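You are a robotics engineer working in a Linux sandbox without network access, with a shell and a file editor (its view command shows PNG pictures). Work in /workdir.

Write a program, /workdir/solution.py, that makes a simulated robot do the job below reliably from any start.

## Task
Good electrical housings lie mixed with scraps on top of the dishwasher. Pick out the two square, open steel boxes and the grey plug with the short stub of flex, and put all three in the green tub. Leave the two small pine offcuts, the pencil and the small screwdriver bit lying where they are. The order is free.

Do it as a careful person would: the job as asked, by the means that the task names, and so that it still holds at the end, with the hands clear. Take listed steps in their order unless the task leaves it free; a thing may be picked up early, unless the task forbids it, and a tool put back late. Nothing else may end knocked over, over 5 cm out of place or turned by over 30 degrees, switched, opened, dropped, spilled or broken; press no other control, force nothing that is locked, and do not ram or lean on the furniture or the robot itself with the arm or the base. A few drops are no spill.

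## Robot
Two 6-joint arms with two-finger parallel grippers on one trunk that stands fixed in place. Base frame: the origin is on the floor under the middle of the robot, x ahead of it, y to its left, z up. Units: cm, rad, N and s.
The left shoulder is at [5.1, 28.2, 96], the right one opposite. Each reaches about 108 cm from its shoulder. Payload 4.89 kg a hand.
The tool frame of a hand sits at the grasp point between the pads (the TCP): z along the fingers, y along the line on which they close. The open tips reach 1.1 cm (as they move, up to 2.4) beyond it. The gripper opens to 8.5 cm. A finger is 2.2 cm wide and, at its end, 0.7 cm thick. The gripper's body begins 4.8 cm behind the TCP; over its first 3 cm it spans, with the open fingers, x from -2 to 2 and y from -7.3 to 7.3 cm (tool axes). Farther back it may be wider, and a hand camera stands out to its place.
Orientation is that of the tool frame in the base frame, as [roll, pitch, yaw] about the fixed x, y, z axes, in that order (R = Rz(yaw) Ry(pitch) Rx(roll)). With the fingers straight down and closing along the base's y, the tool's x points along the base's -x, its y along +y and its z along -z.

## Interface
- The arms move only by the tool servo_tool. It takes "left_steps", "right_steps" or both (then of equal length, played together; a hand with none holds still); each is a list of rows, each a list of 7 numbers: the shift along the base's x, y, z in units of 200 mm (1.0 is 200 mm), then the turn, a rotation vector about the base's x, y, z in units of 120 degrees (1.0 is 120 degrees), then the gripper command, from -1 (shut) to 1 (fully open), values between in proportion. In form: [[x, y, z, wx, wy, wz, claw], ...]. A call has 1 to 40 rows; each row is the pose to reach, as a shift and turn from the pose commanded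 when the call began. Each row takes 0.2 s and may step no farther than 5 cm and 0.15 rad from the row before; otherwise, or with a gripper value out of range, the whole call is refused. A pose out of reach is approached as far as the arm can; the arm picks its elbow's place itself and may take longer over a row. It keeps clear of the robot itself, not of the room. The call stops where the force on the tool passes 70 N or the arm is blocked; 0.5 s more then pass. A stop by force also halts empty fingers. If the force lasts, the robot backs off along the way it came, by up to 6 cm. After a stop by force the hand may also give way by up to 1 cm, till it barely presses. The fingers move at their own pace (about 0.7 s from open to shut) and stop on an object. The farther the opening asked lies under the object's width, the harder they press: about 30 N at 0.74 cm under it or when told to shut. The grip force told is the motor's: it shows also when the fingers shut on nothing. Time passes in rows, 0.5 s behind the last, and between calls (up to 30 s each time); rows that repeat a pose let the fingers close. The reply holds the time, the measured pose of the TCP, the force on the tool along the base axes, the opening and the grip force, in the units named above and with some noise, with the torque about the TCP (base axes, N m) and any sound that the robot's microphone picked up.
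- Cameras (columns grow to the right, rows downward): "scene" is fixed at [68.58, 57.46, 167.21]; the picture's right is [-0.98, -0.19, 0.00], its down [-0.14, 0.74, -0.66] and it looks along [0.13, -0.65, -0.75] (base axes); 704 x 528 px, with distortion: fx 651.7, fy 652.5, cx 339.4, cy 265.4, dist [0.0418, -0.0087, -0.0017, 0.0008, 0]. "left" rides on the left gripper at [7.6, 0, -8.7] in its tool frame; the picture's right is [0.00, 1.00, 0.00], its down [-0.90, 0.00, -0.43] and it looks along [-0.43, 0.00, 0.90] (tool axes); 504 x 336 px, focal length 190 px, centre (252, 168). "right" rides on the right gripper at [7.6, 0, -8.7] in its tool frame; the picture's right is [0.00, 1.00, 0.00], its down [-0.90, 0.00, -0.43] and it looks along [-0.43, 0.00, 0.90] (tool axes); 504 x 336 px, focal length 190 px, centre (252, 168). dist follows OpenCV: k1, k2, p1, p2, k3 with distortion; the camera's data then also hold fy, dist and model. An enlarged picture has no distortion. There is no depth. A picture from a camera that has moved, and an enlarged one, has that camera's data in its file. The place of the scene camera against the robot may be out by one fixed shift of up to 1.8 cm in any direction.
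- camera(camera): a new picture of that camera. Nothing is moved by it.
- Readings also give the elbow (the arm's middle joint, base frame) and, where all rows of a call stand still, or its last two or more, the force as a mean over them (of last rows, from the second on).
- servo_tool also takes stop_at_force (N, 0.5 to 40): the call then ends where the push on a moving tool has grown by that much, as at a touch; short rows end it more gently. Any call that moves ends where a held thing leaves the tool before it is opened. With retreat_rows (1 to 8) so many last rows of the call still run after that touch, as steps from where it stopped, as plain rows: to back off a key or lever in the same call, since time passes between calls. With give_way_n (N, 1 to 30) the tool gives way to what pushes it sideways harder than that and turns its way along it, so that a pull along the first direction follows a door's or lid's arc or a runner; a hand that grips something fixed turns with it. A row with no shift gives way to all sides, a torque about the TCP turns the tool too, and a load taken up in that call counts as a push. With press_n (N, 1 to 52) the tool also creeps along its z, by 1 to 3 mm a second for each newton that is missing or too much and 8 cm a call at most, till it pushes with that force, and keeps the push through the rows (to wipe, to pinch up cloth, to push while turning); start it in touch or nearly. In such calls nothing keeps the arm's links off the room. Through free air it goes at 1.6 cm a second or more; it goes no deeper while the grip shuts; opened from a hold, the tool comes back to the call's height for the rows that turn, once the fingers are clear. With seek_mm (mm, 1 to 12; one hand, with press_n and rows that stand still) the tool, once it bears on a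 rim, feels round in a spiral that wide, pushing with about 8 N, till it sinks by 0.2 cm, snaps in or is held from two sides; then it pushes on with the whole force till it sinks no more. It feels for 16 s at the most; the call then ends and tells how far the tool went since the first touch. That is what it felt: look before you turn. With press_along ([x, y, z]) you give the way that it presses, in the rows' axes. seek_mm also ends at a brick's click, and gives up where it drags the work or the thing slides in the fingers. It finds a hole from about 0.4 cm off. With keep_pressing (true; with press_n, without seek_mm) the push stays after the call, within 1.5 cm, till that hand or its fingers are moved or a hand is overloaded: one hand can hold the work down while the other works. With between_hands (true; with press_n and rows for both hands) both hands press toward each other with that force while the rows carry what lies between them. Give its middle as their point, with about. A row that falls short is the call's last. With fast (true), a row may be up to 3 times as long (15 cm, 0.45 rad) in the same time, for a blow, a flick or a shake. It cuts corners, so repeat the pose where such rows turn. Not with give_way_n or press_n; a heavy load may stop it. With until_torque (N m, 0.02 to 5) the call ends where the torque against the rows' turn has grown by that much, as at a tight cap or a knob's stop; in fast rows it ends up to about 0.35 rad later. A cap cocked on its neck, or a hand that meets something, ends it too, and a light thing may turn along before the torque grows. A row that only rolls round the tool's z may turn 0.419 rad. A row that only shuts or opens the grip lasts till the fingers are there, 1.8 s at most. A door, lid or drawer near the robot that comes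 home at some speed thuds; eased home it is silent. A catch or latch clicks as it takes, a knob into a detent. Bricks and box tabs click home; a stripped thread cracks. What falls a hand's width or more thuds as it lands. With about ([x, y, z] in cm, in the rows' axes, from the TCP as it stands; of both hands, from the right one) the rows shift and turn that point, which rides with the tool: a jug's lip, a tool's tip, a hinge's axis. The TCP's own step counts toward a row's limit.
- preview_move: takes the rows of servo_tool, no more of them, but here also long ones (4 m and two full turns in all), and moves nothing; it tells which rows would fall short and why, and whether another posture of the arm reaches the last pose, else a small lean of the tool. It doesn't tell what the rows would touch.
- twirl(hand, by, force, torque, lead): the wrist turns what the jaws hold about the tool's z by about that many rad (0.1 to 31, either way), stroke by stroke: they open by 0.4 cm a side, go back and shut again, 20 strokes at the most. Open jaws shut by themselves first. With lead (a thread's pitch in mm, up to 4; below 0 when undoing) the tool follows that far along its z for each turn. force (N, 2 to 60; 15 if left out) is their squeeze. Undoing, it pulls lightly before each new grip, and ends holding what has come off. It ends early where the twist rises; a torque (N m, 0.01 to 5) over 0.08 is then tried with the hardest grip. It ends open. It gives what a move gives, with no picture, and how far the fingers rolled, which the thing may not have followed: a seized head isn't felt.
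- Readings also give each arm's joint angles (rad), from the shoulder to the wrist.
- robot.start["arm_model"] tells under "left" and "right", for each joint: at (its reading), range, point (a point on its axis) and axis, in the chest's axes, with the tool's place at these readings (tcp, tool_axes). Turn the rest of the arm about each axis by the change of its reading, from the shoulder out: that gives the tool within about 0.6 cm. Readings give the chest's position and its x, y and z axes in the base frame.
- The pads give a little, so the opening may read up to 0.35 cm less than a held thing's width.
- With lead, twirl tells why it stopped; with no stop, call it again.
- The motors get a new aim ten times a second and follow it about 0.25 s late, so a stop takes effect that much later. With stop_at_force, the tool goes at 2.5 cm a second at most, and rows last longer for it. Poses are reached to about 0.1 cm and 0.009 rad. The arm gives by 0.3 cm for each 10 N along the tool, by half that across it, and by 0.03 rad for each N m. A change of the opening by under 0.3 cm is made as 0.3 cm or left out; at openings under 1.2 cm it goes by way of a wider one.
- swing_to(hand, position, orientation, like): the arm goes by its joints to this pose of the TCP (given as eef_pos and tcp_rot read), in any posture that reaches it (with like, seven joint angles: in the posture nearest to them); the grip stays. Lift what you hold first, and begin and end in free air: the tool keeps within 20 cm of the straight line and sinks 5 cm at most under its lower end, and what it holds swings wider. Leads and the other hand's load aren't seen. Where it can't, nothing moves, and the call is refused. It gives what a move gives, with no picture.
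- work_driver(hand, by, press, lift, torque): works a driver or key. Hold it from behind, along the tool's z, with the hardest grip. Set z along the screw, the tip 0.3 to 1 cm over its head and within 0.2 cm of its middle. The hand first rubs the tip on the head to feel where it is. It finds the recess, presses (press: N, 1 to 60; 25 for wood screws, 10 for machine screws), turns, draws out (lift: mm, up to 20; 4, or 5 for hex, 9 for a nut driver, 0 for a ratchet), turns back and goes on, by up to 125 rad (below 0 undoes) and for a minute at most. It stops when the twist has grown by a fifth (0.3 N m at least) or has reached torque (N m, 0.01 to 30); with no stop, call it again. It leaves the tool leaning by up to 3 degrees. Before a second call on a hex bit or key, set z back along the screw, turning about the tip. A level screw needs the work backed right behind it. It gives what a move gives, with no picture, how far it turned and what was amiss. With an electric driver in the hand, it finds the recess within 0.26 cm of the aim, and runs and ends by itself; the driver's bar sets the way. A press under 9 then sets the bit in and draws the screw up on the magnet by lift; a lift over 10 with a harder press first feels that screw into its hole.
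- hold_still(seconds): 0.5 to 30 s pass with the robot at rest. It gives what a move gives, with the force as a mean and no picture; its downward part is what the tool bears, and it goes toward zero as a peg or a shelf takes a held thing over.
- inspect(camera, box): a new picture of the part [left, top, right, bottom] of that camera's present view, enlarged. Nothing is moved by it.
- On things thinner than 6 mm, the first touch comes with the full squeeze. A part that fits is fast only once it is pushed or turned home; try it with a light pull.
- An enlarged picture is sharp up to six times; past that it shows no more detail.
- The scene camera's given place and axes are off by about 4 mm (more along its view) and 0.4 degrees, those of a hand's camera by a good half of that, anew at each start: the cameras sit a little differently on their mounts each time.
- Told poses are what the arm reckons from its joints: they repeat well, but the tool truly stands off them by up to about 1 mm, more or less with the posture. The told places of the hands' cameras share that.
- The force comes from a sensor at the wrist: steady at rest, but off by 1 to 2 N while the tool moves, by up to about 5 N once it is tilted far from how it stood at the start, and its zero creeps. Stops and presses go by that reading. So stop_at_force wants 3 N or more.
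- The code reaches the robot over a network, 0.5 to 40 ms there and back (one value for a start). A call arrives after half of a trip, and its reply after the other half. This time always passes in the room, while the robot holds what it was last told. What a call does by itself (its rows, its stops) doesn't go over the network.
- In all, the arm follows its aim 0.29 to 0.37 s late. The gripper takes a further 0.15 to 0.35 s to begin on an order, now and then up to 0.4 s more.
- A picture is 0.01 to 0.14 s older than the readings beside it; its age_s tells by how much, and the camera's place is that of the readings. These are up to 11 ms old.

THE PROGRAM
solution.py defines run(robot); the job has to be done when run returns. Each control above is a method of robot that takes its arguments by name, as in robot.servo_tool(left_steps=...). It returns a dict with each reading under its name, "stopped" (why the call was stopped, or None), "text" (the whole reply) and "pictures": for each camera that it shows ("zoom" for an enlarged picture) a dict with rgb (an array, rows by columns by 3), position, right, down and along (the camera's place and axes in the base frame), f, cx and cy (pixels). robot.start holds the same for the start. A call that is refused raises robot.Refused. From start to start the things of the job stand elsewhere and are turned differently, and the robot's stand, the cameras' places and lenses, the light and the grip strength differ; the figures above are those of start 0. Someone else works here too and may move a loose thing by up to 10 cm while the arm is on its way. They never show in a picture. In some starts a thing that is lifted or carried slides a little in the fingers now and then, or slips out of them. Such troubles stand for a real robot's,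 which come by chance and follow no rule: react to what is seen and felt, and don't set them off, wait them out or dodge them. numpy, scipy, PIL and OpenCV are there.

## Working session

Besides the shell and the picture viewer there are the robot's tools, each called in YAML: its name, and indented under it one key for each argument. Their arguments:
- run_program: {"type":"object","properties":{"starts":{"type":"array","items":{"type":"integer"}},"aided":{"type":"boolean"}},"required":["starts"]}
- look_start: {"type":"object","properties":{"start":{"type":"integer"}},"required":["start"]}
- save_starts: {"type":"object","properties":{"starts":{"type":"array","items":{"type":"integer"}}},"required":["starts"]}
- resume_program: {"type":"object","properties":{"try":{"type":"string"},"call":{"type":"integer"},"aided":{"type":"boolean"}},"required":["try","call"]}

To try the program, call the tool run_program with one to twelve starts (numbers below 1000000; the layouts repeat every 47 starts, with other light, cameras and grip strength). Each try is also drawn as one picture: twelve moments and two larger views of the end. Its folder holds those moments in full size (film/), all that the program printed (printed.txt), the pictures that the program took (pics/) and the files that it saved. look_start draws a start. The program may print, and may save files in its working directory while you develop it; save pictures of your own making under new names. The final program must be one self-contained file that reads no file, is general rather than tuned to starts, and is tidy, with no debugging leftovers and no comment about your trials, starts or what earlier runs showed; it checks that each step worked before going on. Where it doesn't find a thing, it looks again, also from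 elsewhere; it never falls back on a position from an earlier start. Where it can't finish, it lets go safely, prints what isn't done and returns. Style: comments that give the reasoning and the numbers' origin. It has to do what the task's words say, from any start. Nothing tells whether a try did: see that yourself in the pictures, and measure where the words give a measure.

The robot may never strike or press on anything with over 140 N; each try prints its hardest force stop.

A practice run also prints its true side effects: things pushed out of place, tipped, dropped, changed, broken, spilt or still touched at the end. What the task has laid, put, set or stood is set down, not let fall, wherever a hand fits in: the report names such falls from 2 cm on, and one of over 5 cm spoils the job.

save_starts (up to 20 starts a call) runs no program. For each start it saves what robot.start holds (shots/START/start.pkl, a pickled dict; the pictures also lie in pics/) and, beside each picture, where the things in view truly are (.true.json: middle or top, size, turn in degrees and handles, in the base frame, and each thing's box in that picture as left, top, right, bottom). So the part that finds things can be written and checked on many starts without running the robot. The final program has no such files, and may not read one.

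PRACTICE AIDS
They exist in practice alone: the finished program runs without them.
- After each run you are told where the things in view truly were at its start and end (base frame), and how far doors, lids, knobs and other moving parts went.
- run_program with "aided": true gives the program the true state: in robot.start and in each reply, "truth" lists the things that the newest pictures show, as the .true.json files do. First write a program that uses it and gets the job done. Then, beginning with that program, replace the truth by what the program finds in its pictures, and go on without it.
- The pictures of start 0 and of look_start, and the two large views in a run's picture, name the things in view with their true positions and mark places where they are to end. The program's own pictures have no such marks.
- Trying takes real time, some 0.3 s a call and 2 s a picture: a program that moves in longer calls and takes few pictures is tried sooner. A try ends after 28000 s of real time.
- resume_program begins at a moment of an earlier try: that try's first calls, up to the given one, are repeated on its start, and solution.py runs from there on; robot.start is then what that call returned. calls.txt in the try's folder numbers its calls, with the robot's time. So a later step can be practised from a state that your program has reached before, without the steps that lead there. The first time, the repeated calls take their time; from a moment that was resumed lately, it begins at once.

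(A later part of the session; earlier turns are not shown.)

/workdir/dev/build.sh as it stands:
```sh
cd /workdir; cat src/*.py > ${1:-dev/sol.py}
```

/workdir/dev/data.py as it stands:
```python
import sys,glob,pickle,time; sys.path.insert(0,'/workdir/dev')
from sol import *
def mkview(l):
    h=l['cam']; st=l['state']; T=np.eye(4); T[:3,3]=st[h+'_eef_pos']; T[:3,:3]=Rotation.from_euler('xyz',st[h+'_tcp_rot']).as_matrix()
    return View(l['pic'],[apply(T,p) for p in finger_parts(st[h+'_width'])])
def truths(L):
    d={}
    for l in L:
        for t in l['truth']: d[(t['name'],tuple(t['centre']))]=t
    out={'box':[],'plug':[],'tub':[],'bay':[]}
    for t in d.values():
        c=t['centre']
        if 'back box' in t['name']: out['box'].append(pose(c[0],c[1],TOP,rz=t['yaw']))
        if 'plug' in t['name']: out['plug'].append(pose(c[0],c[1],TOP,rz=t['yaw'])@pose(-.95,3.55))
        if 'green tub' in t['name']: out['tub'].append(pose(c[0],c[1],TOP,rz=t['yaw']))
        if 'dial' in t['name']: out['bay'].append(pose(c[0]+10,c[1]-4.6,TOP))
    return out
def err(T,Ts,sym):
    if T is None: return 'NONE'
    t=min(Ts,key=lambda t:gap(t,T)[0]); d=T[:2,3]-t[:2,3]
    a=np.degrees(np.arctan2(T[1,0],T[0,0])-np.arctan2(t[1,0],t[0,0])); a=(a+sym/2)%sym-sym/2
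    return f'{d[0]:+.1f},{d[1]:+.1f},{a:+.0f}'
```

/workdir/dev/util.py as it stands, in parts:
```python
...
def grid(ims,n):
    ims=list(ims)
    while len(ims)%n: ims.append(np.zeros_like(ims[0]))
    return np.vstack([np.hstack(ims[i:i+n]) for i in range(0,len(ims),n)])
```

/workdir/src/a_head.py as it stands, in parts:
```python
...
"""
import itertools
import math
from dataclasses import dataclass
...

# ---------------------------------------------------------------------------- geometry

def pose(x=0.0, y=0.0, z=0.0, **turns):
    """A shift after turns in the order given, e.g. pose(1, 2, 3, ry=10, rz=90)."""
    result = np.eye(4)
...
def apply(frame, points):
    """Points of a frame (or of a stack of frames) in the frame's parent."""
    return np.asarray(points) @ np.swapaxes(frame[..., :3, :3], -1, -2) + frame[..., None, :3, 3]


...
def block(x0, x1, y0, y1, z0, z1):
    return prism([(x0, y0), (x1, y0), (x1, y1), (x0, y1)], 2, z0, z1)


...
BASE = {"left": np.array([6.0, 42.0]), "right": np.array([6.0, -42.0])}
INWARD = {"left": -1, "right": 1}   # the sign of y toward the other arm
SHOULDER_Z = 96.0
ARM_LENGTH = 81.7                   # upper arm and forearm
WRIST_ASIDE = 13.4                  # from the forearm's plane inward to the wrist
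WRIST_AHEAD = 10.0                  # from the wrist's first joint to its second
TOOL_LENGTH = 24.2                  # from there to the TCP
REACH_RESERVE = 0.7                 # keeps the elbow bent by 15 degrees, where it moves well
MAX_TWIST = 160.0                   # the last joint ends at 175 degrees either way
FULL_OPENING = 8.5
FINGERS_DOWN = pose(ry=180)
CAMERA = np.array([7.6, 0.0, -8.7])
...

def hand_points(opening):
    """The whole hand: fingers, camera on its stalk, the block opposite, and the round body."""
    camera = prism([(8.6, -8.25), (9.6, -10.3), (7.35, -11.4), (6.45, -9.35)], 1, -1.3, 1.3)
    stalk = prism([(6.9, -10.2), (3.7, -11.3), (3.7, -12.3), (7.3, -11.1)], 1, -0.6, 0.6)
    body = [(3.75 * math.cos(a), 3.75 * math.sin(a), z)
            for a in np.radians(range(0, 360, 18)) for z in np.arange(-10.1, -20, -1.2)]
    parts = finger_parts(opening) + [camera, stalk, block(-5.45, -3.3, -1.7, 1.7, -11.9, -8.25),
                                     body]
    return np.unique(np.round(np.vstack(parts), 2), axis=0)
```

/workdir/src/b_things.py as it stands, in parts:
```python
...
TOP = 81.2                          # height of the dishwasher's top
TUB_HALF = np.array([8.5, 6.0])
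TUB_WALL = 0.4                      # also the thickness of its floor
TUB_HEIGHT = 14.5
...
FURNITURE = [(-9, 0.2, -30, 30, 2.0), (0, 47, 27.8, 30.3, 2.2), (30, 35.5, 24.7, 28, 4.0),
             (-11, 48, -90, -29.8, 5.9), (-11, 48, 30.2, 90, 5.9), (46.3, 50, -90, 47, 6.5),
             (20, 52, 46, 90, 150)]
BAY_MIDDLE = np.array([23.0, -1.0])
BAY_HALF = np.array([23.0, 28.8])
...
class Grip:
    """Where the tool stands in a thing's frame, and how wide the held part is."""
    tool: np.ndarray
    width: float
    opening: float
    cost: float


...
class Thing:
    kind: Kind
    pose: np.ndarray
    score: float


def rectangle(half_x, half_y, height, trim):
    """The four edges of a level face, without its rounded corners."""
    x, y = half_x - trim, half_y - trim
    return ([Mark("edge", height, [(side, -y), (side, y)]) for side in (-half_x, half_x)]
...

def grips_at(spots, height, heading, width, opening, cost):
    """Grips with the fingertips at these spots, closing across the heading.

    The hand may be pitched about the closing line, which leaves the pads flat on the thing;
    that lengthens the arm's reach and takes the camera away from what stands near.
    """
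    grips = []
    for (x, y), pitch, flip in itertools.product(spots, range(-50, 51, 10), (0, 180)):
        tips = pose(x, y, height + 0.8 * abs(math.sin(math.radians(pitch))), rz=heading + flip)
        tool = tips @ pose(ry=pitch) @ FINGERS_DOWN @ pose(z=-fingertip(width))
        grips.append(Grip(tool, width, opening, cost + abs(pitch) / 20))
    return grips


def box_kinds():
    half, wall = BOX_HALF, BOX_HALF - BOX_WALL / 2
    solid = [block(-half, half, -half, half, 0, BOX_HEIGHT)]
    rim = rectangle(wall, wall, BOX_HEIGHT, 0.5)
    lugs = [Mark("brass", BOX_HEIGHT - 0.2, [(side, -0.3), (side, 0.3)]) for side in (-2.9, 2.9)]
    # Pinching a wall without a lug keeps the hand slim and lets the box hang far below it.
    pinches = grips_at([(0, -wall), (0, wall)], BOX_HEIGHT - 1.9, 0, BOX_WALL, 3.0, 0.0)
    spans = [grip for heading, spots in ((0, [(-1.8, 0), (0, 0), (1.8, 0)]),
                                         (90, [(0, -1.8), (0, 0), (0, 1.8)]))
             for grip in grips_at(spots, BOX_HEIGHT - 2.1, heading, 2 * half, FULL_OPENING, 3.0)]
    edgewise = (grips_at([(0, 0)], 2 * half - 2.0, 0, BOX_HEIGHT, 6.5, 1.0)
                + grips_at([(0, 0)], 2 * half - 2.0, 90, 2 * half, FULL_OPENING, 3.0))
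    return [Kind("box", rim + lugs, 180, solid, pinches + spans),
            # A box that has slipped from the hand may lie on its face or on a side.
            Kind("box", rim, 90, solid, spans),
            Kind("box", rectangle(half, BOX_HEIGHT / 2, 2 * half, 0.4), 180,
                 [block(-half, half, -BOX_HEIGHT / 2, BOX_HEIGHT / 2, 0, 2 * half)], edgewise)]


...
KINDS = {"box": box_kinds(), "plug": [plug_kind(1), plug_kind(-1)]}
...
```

```bash
cd /workdir && cat dev/util.py; python - <<'E'
import sys; sys.path.insert(0,'dev')
import cv2,glob
from util import grid
fs=sorted(glob.glob('runs/006_start3/pics/*_left.png'))[1:]
print(fs)
cv2.imwrite('dev/v.png',grid([cv2.imread(f) for f in fs[:6]],3))
E
cat runs/006_start3/printed.txt | head -40
```

```text
import numpy as np, cv2, pickle
from scipy.spatial.transform import Rotation as Rot
def proj(p,X):
    d=np.asarray(X,float)-p['position']
    z=d@p['along']
    x=(d@p['right'])/z; y=(d@p['down'])/z
    if 'dist' in p:
        k1,k2,p1,p2,k3=p['dist']; r2=x*x+y*y; g=1+r2*(k1+r2*(k2+r2*k3))
        x,y=x*g+2*p1*x*y+p2*(r2+2*x*x), y*g+p1*(r2+2*y*y)+2*p2*x*y
    return np.stack([p['cx']+p['f']*x, p['cy']+p.get('fy',p['f'])*y],-1)
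def rect(p,o,ax,ay,w,h,s):
    u,v=np.meshgrid(np.arange(int(w*s))/s,np.arange(int(h*s))/s)
    X=np.asarray(o,float)+u[...,None]*np.asarray(ax,float)+v[...,None]*np.asarray(ay,float)
    m=(proj(p,X)-0.5).astype(np.float32)
    return cv2.remap(p['rgb'],m[...,0],m[...,1],cv2.INTER_CUBIC)
def grid(ims,n):
    ims=list(ims)
    while len(ims)%n: ims.append(np.zeros_like(ims[0]))
    return np.vstack([np.hstack(ims[i:i+n]) for i in range(0,len(ims),n)])
['runs/006_start3/pics/007_left.png', 'runs/006_start3/pics/009_left.png', 'runs/006_start3/pics/012_left.png', 'runs/006_start3/pics/015_left.png']
move left [ 77.8  22.1 100. ] -> [77.86 22.13 99.95] ang 0.3 F [-0.5, 0.0, -0.1] w 2.96 None
move left [77.8 22.1 85.7] -> [77.68 22.08 85.7 ] ang 0.6 F [-0.4, 0.1, 0.2] w 2.96 None
move left [77.7 22.1 85.7] -> [77.68 22.07 85.71] ang 0.1 F [-0.2, 0.1, 0.0] w 0.3 None
move left [ 77.8  22.1 104. ] -> [ 77.78  22.08 104.01] ang 0.1 F [0.3, -0.1, -1.7] w 0.3 None
[([75.0, 24.1, 101.2], -125.0, 0)]
move left [ 91.9  15.2 104. ] -> [ 91.9   15.23 104.02] ang 0.2 F [-0.1, -0.8, -1.1] w 0.3 None
move left [91.9 15.2 94.5] -> [91.93 15.16 94.47] ang 0.2 F [-0.1, -0.3, -1.1] w 0.3 None
[([92.0, 18.6, 91.6], -172.0, 10)]
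move left [91.9 15.2 94.5] -> [91.93 15.16 94.47] ang 0.0 F [0.0, -0.4, 0.4] w 2.0 None
[] ['stopped', 'text', 't', 'left_eef_pos', 'left_tcp_rot', 'left_wrist_force', 'left_mean force', 'left_moment', 'left_width', 'left_finger_force', 'left_joint angles', 'left_elbow', 'right_eef_pos', 'right_tcp_rot', 'right_wrist_force', 'right_mean force', 'right_moment', 'right_width', 'right_finger_force', 'right_joint angles', 'right_elbow', "left joints allow a turn about the tool's z of", 'chest position', 'chest axes', 'truth', 'pictures']
move left [ 91.9  15.2 106. ] -> [ 91.9   15.21 106.06] ang 0.2 F [0.1, -0.2, 0.0] w 2.0 None
[([92.7, 19.0, 83.3], -163.0, 0, [81.6, 85.1])]
move left [ 60.  20. 115.] -> [ 59.96  20.02 114.98] ang 0.4 F [0.4, -0.2, 0.1] w 2.0 None
```

View /workdir/dev/v.png

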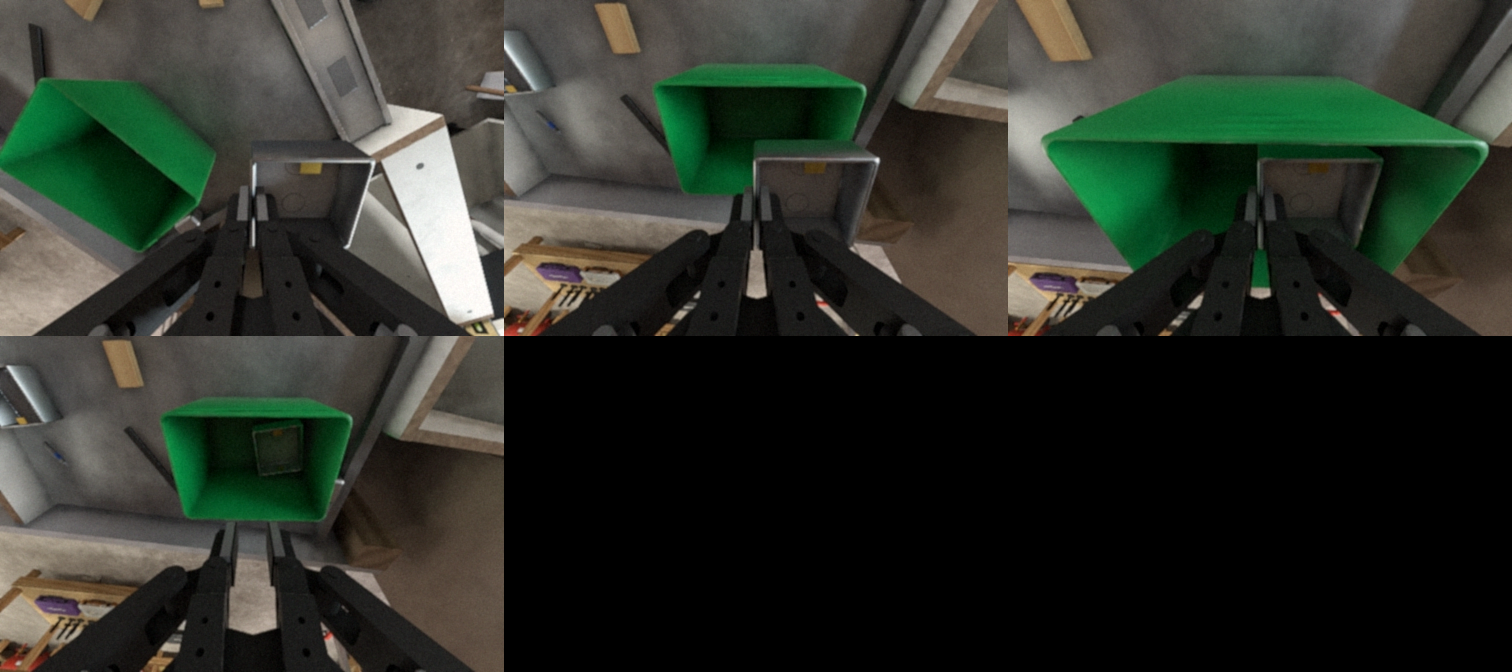

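```bash
cd /workdir && cat > src/d_plan.py <<'E'

# ---------------------------------------------------------------------------- planning
# A "place" is a pose of the tool as six numbers: x, y, z, its lean from the vertical (a
# rotation vector about x and y) and its yaw.  The yaw follows the last joint, so a straight
# line between two places never winds that joint past its end.

MAP_CORNER, MAP_CELL, MAP_SIZE = np.array([20.0, -90.0]), 0.2, (650, 900)
HOVER = 9.0         # from this far back the camera sees a thing whole, and sharply
HEADROOM = 2.5      # under a travelling hand; allows for a load that has slid down a little
STRAIGHT_IN = 5.0   # the last part of the way into the tub, in which the hand does not turn


class Room:
    """A map of how high everything stands, each convex solid widened by a margin."""

    def __init__(self, solids, margin, floor=TOP):
        self.height = np.full(MAP_SIZE, floor, np.float32)
        for solid in sorted(solids, key=lambda solid: solid[:, 2].max()):
            outline = cv2.convexHull(np.ascontiguousarray(self.cells(solid)[:, ::-1]))
            top = max(float(solid[:, 2].max()), floor)
            cv2.fillConvexPoly(self.height, outline, top)
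            cv2.polylines(self.height, [outline], True, top, round(2 * margin / MAP_CELL))

    @staticmethod
    def cells(points):
        cells = np.rint((points[..., :2] - MAP_CORNER) / MAP_CELL).astype(np.int32)
        return np.clip(cells, 0, np.array(MAP_SIZE, np.int32) - 1)

    def lift(self, points):
        """How far a set of points (or each of a stack) must rise to be clear; below 0 if it is."""
        cells = self.cells(points)
        return (self.height[cells[..., 0], cells[..., 1]] - points[..., 2]).max(axis=-1)


def compose(places):
    """Tool poses from places."""
    places = np.atleast_2d(places)
    turns = (Rotation.from_rotvec(np.radians(places[:, 3:] * [1, 1, 0]))
             * Rotation.from_rotvec(np.radians(places[:, 3:] * [0, 0, 1])))
    tools = np.tile(FINGERS_DOWN, (len(places), 1, 1))
    tools[:, :3, :3] = turns.as_matrix() @ FINGERS_DOWN[:3, :3]
    tools[:, :3, 3] = places[:, :3]
    return tools


def decompose(arm, tool):
    """The place of a tool pose."""
    axis = np.cross([0, 0, -1], tool[:3, 2])
    sine = np.linalg.norm(axis)
    lean = axis * math.atan2(sine, -tool[2, 2]) / max(sine, 1e-9)
    upright = Rotation.from_rotvec(-lean).as_matrix() @ tool[:3, :3]
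    yaw = math.degrees(math.atan2(-upright[1, 0], -upright[0, 0]))
    twist = posture(arm, tool)[1]
    return np.array([*tool[:3, 3], *np.degrees(lean[:2]), twist + (yaw - twist + 180) % 360 - 180])


def posture(arm, tools):
    """For tool poses: the reach to spare, the last joint's angle, and the wrist's three joints."""
    across, along = tools[..., :3, 0], tools[..., :3, 2]
    last = tools[..., :3, 3] - TOOL_LENGTH * along
    x, y = np.moveaxis(last[..., :2] - BASE[arm], -1, 0)
    azimuth = np.arctan2(y, x) - INWARD[arm] * np.arcsin(WRIST_ASIDE / np.hypot(x, y))
    aside = np.stack([-np.sin(azimuth), np.cos(azimuth), 0 * azimuth], -1)
    ahead = np.cross(along, aside)
    ahead /= np.linalg.norm(ahead, axis=-1, keepdims=True)
    middle = last - WRIST_AHEAD * ahead
    first = middle - INWARD[arm] * WRIST_ASIDE * aside
    spare = ARM_LENGTH - REACH_RESERVE - np.linalg.norm(first - [*BASE[arm], SHOULDER_Z], axis=-1)
    twist = np.arctan2((np.cross(ahead, across) * along).sum(-1), -(ahead * across).sum(-1))
    return spare, np.degrees(twist), np.stack([first, middle, last], -2)


def wrist_points(joints):
    """A disc under each of the wrist's joints, as wide and as low as its housing."""
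    disc = [(WRIST_RADIUS * math.cos(a), WRIST_RADIUS * math.sin(a), -WRIST_RADIUS)
            for a in np.radians(range(0, 360, 12))]
    return (joints[..., None, :] + disc).reshape(*joints.shape[:-2], -1, 3)


def fits(arm, tools, points, room):
    """Which tool poses the arm reaches with its wrist and these points of the hand clear."""
    spare, twist, joints = posture(arm, tools)
    return ((spare >= 0) & (np.abs(twist) <= MAX_TWIST) & (room.lift(wrist_points(joints)) <= 0)
            & (room.lift(apply(tools, points)) <= 0))


def outward_lean(arm, spots):
    """The lean by one degree that points the fingers away from the arm's base."""
    outward = spots[..., :2] - BASE[arm]
    return outward[..., ::-1] * [1, -1] / np.linalg.norm(outward, axis=-1, keepdims=True)


def within_reach(arm, places):
    """The places, with the hand leaning back toward the robot wherever the arm is too short."""
    places = np.array(places, float)
    for _ in range(90):
        short = posture(arm, compose(places))[0] < -0.1
        if not short.any():
            break
        places[short, 3:5] += 0.5 * outward_lean(arm, places[short])
    return places


def paced(places, step, turn):
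    """Places along a polyline, at most this many cm and degrees apart, without its first."""
    places = np.asarray(places, float)
    changes = np.diff(places, axis=0)
    times = np.maximum(np.linalg.norm(changes[:, :3], axis=1) / step,
                       np.linalg.norm(changes[:, 3:], axis=1) / turn)
    times = np.r_[0, np.cumsum(times + 1e-6)]
    ticks = np.linspace(0, times[-1], math.ceil(times[-1]) + 1)[1:]
    return np.stack([np.interp(ticks, times, column) for column in places.T], axis=1)


def route(arm, start, goal, points, room):
    """Places from one to another: straight in plan, and no higher than what lies between asks."""
    places = np.vstack([start, paced([start, goal], 1.2, 5.0)])
    for _ in range(2):      # a higher hand has to lean more, which alters the height it needs
        tools = compose(within_reach(arm, places))
        lift = np.maximum(room.lift(apply(tools, points)) + HEADROOM,
                          room.lift(wrist_points(posture(arm, tools)[2])))
        needed = places[:, 2] + lift
        if needed.max() > CEILING:
            raise Setback("there is no clear way for the hand")
        hump = np.minimum(np.maximum.accumulate(needed), np.maximum.accumulate(needed[::-1])[::-1])
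        places[:, 2] = np.maximum(places[:, 2], hump)
    return np.vstack([places, goal])


def grip_fits(arm, frame, grip, room):
    """Whether the hand can come straight in to a grip on a thing at this pose, and shut."""
    approach = np.array([frame @ grip.tool @ pose(z=-back) for back in np.linspace(0, HOVER, 7)])
    return (fits(arm, approach[0], hand_points(grip.width), room)
            and fits(arm, approach, hand_points(grip.opening), room).all())


def load_points(kind, grip):
    """The held thing in the tool frame."""
    return apply(np.linalg.inv(grip.tool), np.vstack(kind.parts))


def lowest_release(arm, kind, grip, tub, room, margin, keep_free):
    """The tool pose that holds a thing lowest in the tub, and how badly that serves.

    The hand only fits with its fingers closing along the tub, and mostly has to lean to reach
    it.  For each spot and bearing of the hand the map tells how deep it gets.  The cost is the
    thing's height above the tub's floor, with small additions for what else is wished for.
    """
    load = load_points(kind, grip)
    body = load[:len(kind.parts[0])].mean(axis=0)
    hand = np.vstack([hand_points(grip.width), hand_points(grip.release)])
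    inside = TUB_HALF - TUB_WALL - margin

    def settle(trials):
        trials = np.atleast_2d(trials.T)
        tools = compose(np.c_[np.zeros((len(trials), 3)), trials[:, 2:]])
        spots = apply(tub, trials[:, :3] * [1, 1, 0])
        tools[:, :2, 3] = (spots - apply(tools, [body])[:, 0])[:, :2]
        tools[:, 2, 3] = np.maximum(room.lift(apply(tools, hand)) + 0.3,
                                    room.lift(apply(tools, load)))
        return tools

    def cost(trials):
        tools = settle(trials)
        spare, twist, joints = posture(arm, pose(z=STRAIGHT_IN) @ tools)
        wrist = room.lift(wrist_points(joints)) + STRAIGHT_IN
        spread = apply(np.linalg.inv(tub) @ tools, load)[..., :2]
        beyond = (np.abs(spread).max(axis=1) - inside).max(axis=1)
        breach = sum(np.maximum(excess, 0) for excess in
                     (-spare, (np.abs(twist) - MAX_TWIST) / 5, wrist, beyond))
        height = apply(tools, [body])[:, 0, 2] - kind.parts[0][:, 2].mean() - TOP - TUB_WALL
        tilt = np.degrees(np.arccos(np.clip(tools[:, 2, :3] @ grip.tool[2, :3], -1, 1)))
        free = inside[0] + np.maximum(spread[..., 0].min(axis=1), -spread[..., 0].max(axis=1))
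        return (height + 20 * breach + 0.02 * tilt + 0.2 * np.maximum(tilt - 40, 0)
                + 0.3 * np.maximum(np.abs(spread[..., 1]).max(axis=1) - inside[1] + 1, 0)
                + 0.4 * np.maximum(keep_free - free, 0))

    searches = [optimize.differential_evolution(
                    cost, [(-5, 5), (-3, 3), (-50, 50), (-55, 20), yaws], popsize=14, maxiter=60,
                    vectorized=True, updating="deferred", polish=False, seed=0)
                for yaws in ((-180, -60), (-60, 60), (60, 180))]
    best = min(searches, key=lambda search: search.fun)
    return settle(best.x)[0], float(best.fun)


def viewpoint(arm, target, height, points, room):
    """A tool pose whose camera looks down on a point from this height, as steeply as it can."""
    lean = outward_lean(arm, target)
    trials = np.array(list(itertools.product(range(0, 31, 2), (0, 3, 6), range(0, 51, 5),
                                             range(-180, 180, 20))), float)
    back, extra, angle, yaw = trials.T
    cameras = target + np.c_[np.outer(back, lean[::-1] * [1, -1]), height + extra]
    tools = compose(np.c_[cameras, np.outer(angle, lean), yaw])
    tools[:, :3, 3] -= tools[:, :3, :3] @ CAMERA
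    # The picture is wide, but free of the fingers only for 25 degrees either side of a ray
    # that leans toward them by 9.
    x, y, z = np.einsum("nij,ni->jn", tools[:, :3, :3], target - cameras)
    upward, sideways = np.degrees(np.arctan2(x, z)) + 9, np.degrees(np.arctan2(y, z))
    costs = (back + extra + np.maximum(np.abs(upward) - 6, 0) + np.abs(yaw) / 90
             + 0.5 * np.maximum(np.abs(sideways) - 20, 0) + 1000 * (posture(arm, tools)[0] < 0))
    for index in np.argsort(costs)[:400]:
        if fits(arm, tools[index], points - [0, 0, -HEADROOM], room):
            return tools[index]
    raise Setback("there is no place to look from")
E
python - <<'E'
import re
p='/workdir/src/a_head.py'; s=open(p).read()
s=s.replace("import itertools\n","import functools\nimport itertools\n")
s=s.replace("TOOL_LENGTH = 24.2 ","WRIST_RADIUS = 6.5\nTOOL_LENGTH = 24.2 ")
s=s.replace("def hand_points(opening):","@functools.lru_cache(maxsize=None)\ndef hand_points(opening):")
s=s.replace("""

# ---------------------------------------------------------------------------- geometry
""",'''

class Setback(Exception):
    """A step did not work out; the job goes on from a fresh look."""


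# ---------------------------------------------------------------------------- geometry
''')
open(p,'w').write(s)
p='/workdir/src/b_things.py'; s=open(p).read()
s=s.replace('''    opening: float
    cost: float
''','''    opening: float      # on the way in
    cost: float

    @property
    def release(self):
        """An opening that frees the thing and keeps the hand slim."""
        return min(self.width + 1.6, FULL_OPENING)
''')
s=s.replace('''def grips_at(spots, height, heading, width, opening, cost):''','''def grips_at(spots, height, heading, width, opening, cost, steepest=50):''')
s=s.replace('''    for (x, y), pitch, flip in itertools.product(spots, range(-50, 51, 10), (0, 180)):''','''    pitches = range(-steepest, steepest + 1, 10)
    for (x, y), pitch, flip in itertools.product(spots, pitches, (0, 180)):''')
s=s.replace("BOX_WALL, 3.0, 0.0)","BOX_WALL, 2.8, 0.0, 40)")
s=s.replace('''    score: float
''','''    score: float

    @property
    def solids(self):
        return [apply(self.pose, part) for part in self.kind.parts]
''')
s=s.replace('''BAY_MIDDLE =''','''CEILING = 135.0                     # no way over the top needs to be higher than this
BAY_MIDDLE =''')
s=s.replace('''def box_kinds():''','''def furniture(bay):
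    return [apply(bay, block(x0, x1, y0, y1, height, height))
            for x0, x1, y0, y1, height in FURNITURE]


def tub_solids(tub):
    """The floor and the four walls."""
    (x, y), wall = TUB_HALF, TUB_WALL
    walls = [block(x - wall, x, -y, y, 0, TUB_HEIGHT), block(-x, x, y - wall, y, 0, TUB_HEIGHT)]
    parts = [block(-x, x, -y, y, 0, wall)] + walls + [part * [-1, -1, 1] for part in walls]
    return [apply(tub, part) for part in parts]


def box_kinds():''')
open(p,'w').write(s)
E
bash dev/build.sh
cat > dev/p1.py <<'E'
from data import *
import json
def layout(s):
    d={}
    for f in glob.glob(f'shots/{s}/pics/*.true.json'):
        for t in json.load(open(f))['things']: d[(t['name'],tuple(t['centre']))]=t
    return truths([{'truth':list(d.values())}])
def desc(tool,grip,tub,kind):
    T=np.linalg.inv(tub)@tool@np.linalg.inv(grip.tool); c=apply(T,[kind.parts[0].mean(0)])[0]
    sp,tw,_=posture('left',tool)
    return f'xy {c[0]:+.1f},{c[1]:+.1f} h {c[2]-.4-kind.parts[0][:,2].mean():.1f} tilt {np.degrees(np.arccos(T[2,2])):.0f} yaw {np.degrees(np.arctan2(T[1,0],T[0,0])):.0f} lean {np.degrees(np.arccos(-tool[2,2])):.0f} tw {tw:.0f}',T
if __name__=='__main__':
  for s in map(int,sys.argv[1:]):
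    tr=layout(s); tub=tr['tub'][0]; sol=tub_solids(tub)+(furniture(tr['bay'][0]) if tr['bay'] else [])
    print(s,np.round(tub[:2,3]),f'r {np.linalg.norm(tub[:2,3]-BASE["left"]):.0f} yaw {np.degrees(np.arctan2(tub[1,0],tub[0,0])):.0f}',len(tr['bay']))
    for name,keep in (('box',7.8),('box',0),('plug',0)):
        k=KINDS[name][0]; res=[]
        t0=time.time()
        for g in [g for g in k.grips if g.cost==0][:2]:
            tool,c=lowest_release('left',k,g,tub,Room(sol,.6),.6,keep); res.append((c,tool,g))
        c,tool,g=min(res,key=lambda r:r[0]); d,T=desc(tool,g,tub,k)
        print('   ',name,' '.join(f'{r[0]:.1f}' for r in res),d,f'{(time.time()-t0)/2:.1f}s',flush=True)
        m=apply(T,[k.parts[0].mean(0)])[0]
        sol=sol+[apply(tub@pose(m[0],m[1],.4,rz=np.degrees(np.arctan2(T[1,0],T[0,0]))),k.parts[0])]
E
export OMP_NUM_THREADS=1; (python dev/p1.py 0 1 2 3 4 5 6 7 8 9 > dev/s1.txt 2>&1 &  python dev/p1.py 10 11 12 13 14 15 16 17 18 19 > dev/s2.txt 2>&1; wait); cat dev/s1.txt dev/s2.txt
```

```text
0 [102.  17.] r 99 yaw -7 0
    box 3.2 3.2 xy +3.1,-0.7 h 1.8 tilt 38 yaw 90 lean 38 tw 90 4.3s
    box 3.9 3.8 xy -0.4,+0.6 h 3.0 tilt 30 yaw 87 lean 30 tw -91 3.9s
    plug 8.2 8.4 xy +3.5,+1.3 h 7.4 tilt 36 yaw -91 lean 36 tw -85 4.1s
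1 [93. 10.] r 93 yaw 91 0
    box 0.8 1.0 xy +3.6,+0.5 h 0.4 tilt 5 yaw -90 lean 5 tw 12 4.4s
    box 4.1 4.1 xy -3.3,+0.1 h 3.8 tilt 11 yaw 89 lean 11 tw 14 4.1s
    plug 4.7 4.9 xy +1.1,+1.4 h 4.3 tilt 12 yaw -78 lean 12 tw 27 5.2s
2 [100.  16.] r 97 yaw 29 0
    box 3.5 5.3 xy +2.5,-0.6 h 1.9 tilt 40 yaw 90 lean 40 tw 124 4.7s
    box 3.4 3.4 xy -1.6,+0.5 h 2.9 tilt 20 yaw 87 lean 20 tw 125 4.8s
    plug 5.3 5.5 xy +1.5,+0.7 h 4.9 tilt 22 yaw -89 lean 22 tw -53 5.6s
3 [92. 15.] r 90 yaw -82 0
    box 0.2 0.2 xy +3.6,-0.7 h 0.0 tilt 0 yaw -90 lean 0 tw 17 4.5s
    box 3.1 3.2 xy -2.1,+0.1 h 2.9 tilt 15 yaw 92 lean 15 tw 16 4.2s
    plug 4.4 4.3 xy +1.5,+0.3 h 4.1 tilt 4 yaw -115 lean 4 tw -9 5.0s
4 [104.  17.] r 101 yaw 174 0
    box 4.1 3.7 xy -2.1,-0.6 h 1.9 tilt 40 yaw -91 lean 40 tw -90 3.7s
    box 6.1 6.1 xy -0.8,-0.1 h 5.3 tilt 38 yaw -92 lean 38 tw 89 3.4s
    plug 11.3 11.1 xy -4.0,-1.7 h 10.0 tilt 41 yaw 87 lean 41 tw 91 3.9s
5 [89. 13.] r 87 yaw 146 0
    box 0.2 0.2 xy -3.6,+0.7 h 0.0 tilt 0 yaw 90 lean 0 tw 67 3.6s
    box 3.1 3.0 xy +2.0,-0.3 h 2.7 tilt 16 yaw -91 lean 16 tw -116 3.2s
    plug 4.3 4.3 xy +1.5,+0.3 h 4.0 tilt 3 yaw -116 lean 3 tw 40 4.7s
6 [101.  20.] r 98 yaw 26 0
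    box 3.6 3.0 xy -2.4,-0.4 h 1.7 tilt 21 yaw 88 lean 21 tw -59 3.4s
    box 5.8 5.7 xy -2.8,-0.0 h 5.3 tilt 23 yaw 87 lean 23 tw -61 3.4s
    plug 5.8 5.8 xy +1.5,+0.9 h 5.3 tilt 23 yaw -91 lean 23 tw -59 4.0s
7 [98. 13.] r 97 yaw 16 0
    box 3.2 2.4 xy -2.8,+0.1 h 1.5 tilt 18 yaw 89 lean 18 tw -66 5.8s
    box 5.5 5.4 xy -0.7,+0.1 h 4.9 tilt 25 yaw 84 lean 25 tw -70 4.3s
    plug 5.6 5.6 xy +1.4,+0.8 h 5.1 tilt 21 yaw -89 lean 21 tw -63 5.8s
8 [95. 16.] r 93 yaw 0 0
    box 0.8 0.7 xy -3.7,+0.5 h 0.4 tilt 5 yaw 90 lean 5 tw -83 4.8s
    box 4.1 4.2 xy +3.5,+0.5 h 4.0 tilt 8 yaw -90 lean 8 tw -82 4.0s
    plug 4.7 4.7 xy +0.9,+1.3 h 4.3 tilt 12 yaw -78 lean 12 tw -72 4.6s
9 [87. 12.] r 87 yaw -98 0
    box 0.2 0.2 xy -3.6,-0.7 h 0.0 tilt 0 yaw 90 lean 0 tw 3 4.5s
    box 3.5 3.1 xy +2.6,+0.2 h 2.9 tilt 11 yaw -89 lean 11 tw 8 3.7s
    plug 4.0 3.9 xy -1.3,-0.3 h 3.7 tilt 1 yaw 61 lean 1 tw 155 5.8s
10 [90. 13.] r 89 yaw 94 0
    box 0.3 0.2 xy -3.6,+0.7 h 0.0 tilt 0 yaw 90 lean 0 tw 15 4.4s
    box 3.1 3.3 xy +2.2,+0.0 h 2.8 tilt 14 yaw -88 lean 14 tw 13 3.6s
    plug 4.3 4.2 xy +0.7,+1.5 h 3.9 tilt 4 yaw -71 lean 4 tw -146 4.8s
11 [93. -0.] r 97 yaw -3 0
    box 3.0 2.9 xy +2.5,+0.6 h 1.6 tilt 30 yaw 90 lean 30 tw -76 4.5s
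    box 4.2 4.3 xy -1.1,+0.3 h 3.8 tilt 22 yaw 89 lean 22 tw 104 4.6s
    plug 5.9 5.9 xy +1.6,+0.7 h 5.4 tilt 24 yaw -91 lean 24 tw -75 5.1s
12 [106.  17.] r 103 yaw 15 0
    box 6.6 5.3 xy +0.9,+0.3 h 3.0 tilt 40 yaw 89 lean 40 tw -66 4.5s
    box 7.0 7.1 xy +0.7,+0.4 h 6.0 tilt 40 yaw 81 lean 40 tw 106 4.8s
    plug 10.8 10.7 xy +2.0,+1.4 h 9.6 tilt 40 yaw -84 lean 40 tw 125 5.0s
13 [98.  7.] r 98 yaw 84 0
    box 4.0 3.1 xy -3.3,-0.7 h 2.2 tilt 21 yaw 89 lean 21 tw 6 4.3s
    box 4.6 5.2 xy +2.1,+0.0 h 4.1 tilt 23 yaw -84 lean 23 tw 10 3.9s
    plug 6.0 6.3 xy +1.5,-0.3 h 5.3 tilt 27 yaw -93 lean 27 tw 6 5.1s
14 [95. 11.] r 94 yaw 0 0
    box 2.2 1.5 xy -3.2,+0.1 h 0.9 tilt 10 yaw 91 lean 10 tw -79 4.0s
    box 4.6 4.6 xy -2.4,+0.2 h 4.3 tilt 14 yaw 88 lean 14 tw -80 3.6s
    plug 5.1 5.1 xy +1.0,+1.2 h 4.7 tilt 17 yaw -82 lean 17 tw -73 4.3s
15 [100.  16.] r 97 yaw 0 0
    box 3.0 2.9 xy +2.7,+0.5 h 1.6 tilt 31 yaw 90 lean 31 tw -83 3.5s
    box 4.2 4.2 xy -0.7,-0.2 h 3.6 tilt 25 yaw 91 lean 25 tw 98 4.1s
    plug 6.5 6.5 xy +2.2,+1.0 h 5.9 tilt 27 yaw -89 lean 27 tw 100 4.3s
16 [100.  17.] r 97 yaw 0 0
    box 3.0 2.9 xy +2.6,+0.5 h 1.6 tilt 31 yaw 90 lean 31 tw -84 3.4s
    box 4.2 4.2 xy -0.9,-0.3 h 3.7 tilt 24 yaw 91 lean 24 tw 98 3.4s
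    plug 6.5 6.4 xy +2.2,+1.0 h 5.9 tilt 27 yaw -90 lean 27 tw 99 4.8s
17 [102.  17.] r 99 yaw -178 0
    box 3.1 3.1 xy -2.9,-0.6 h 1.8 tilt 36 yaw -91 lean 36 tw -83 5.3s
    box 4.7 4.7 xy +0.3,-0.3 h 4.1 tilt 29 yaw -91 lean 29 tw -82 4.5s
    plug 7.2 7.2 xy -2.9,-1.0 h 6.4 tilt 31 yaw 94 lean 31 tw -74 4.6s
18 [94. 12.] r 93 yaw 101 0
    box 0.9 1.1 xy +3.4,+0.3 h 0.6 tilt 7 yaw -90 lean 7 tw 21 4.6s
    box 4.2 4.2 xy -2.3,+0.1 h 4.0 tilt 9 yaw 91 lean 9 tw -157 3.7s
    plug 5.0 5.1 xy +1.4,+1.2 h 4.6 tilt 15 yaw -84 lean 15 tw 30 5.2s
19 [102.  15.] r 100 yaw -90 0
    box 4.9 5.8 xy +2.4,+0.6 h 3.0 tilt 35 yaw 96 lean 35 tw 11 5.0s
    box 5.1 5.9 xy -2.1,+0.2 h 4.5 tilt 27 yaw 97 lean 27 tw 12 4.2s
    plug 7.0 6.7 xy +1.5,+1.5 h 6.0 tilt 27 yaw -91 lean 27 tw 6 5.8s
```

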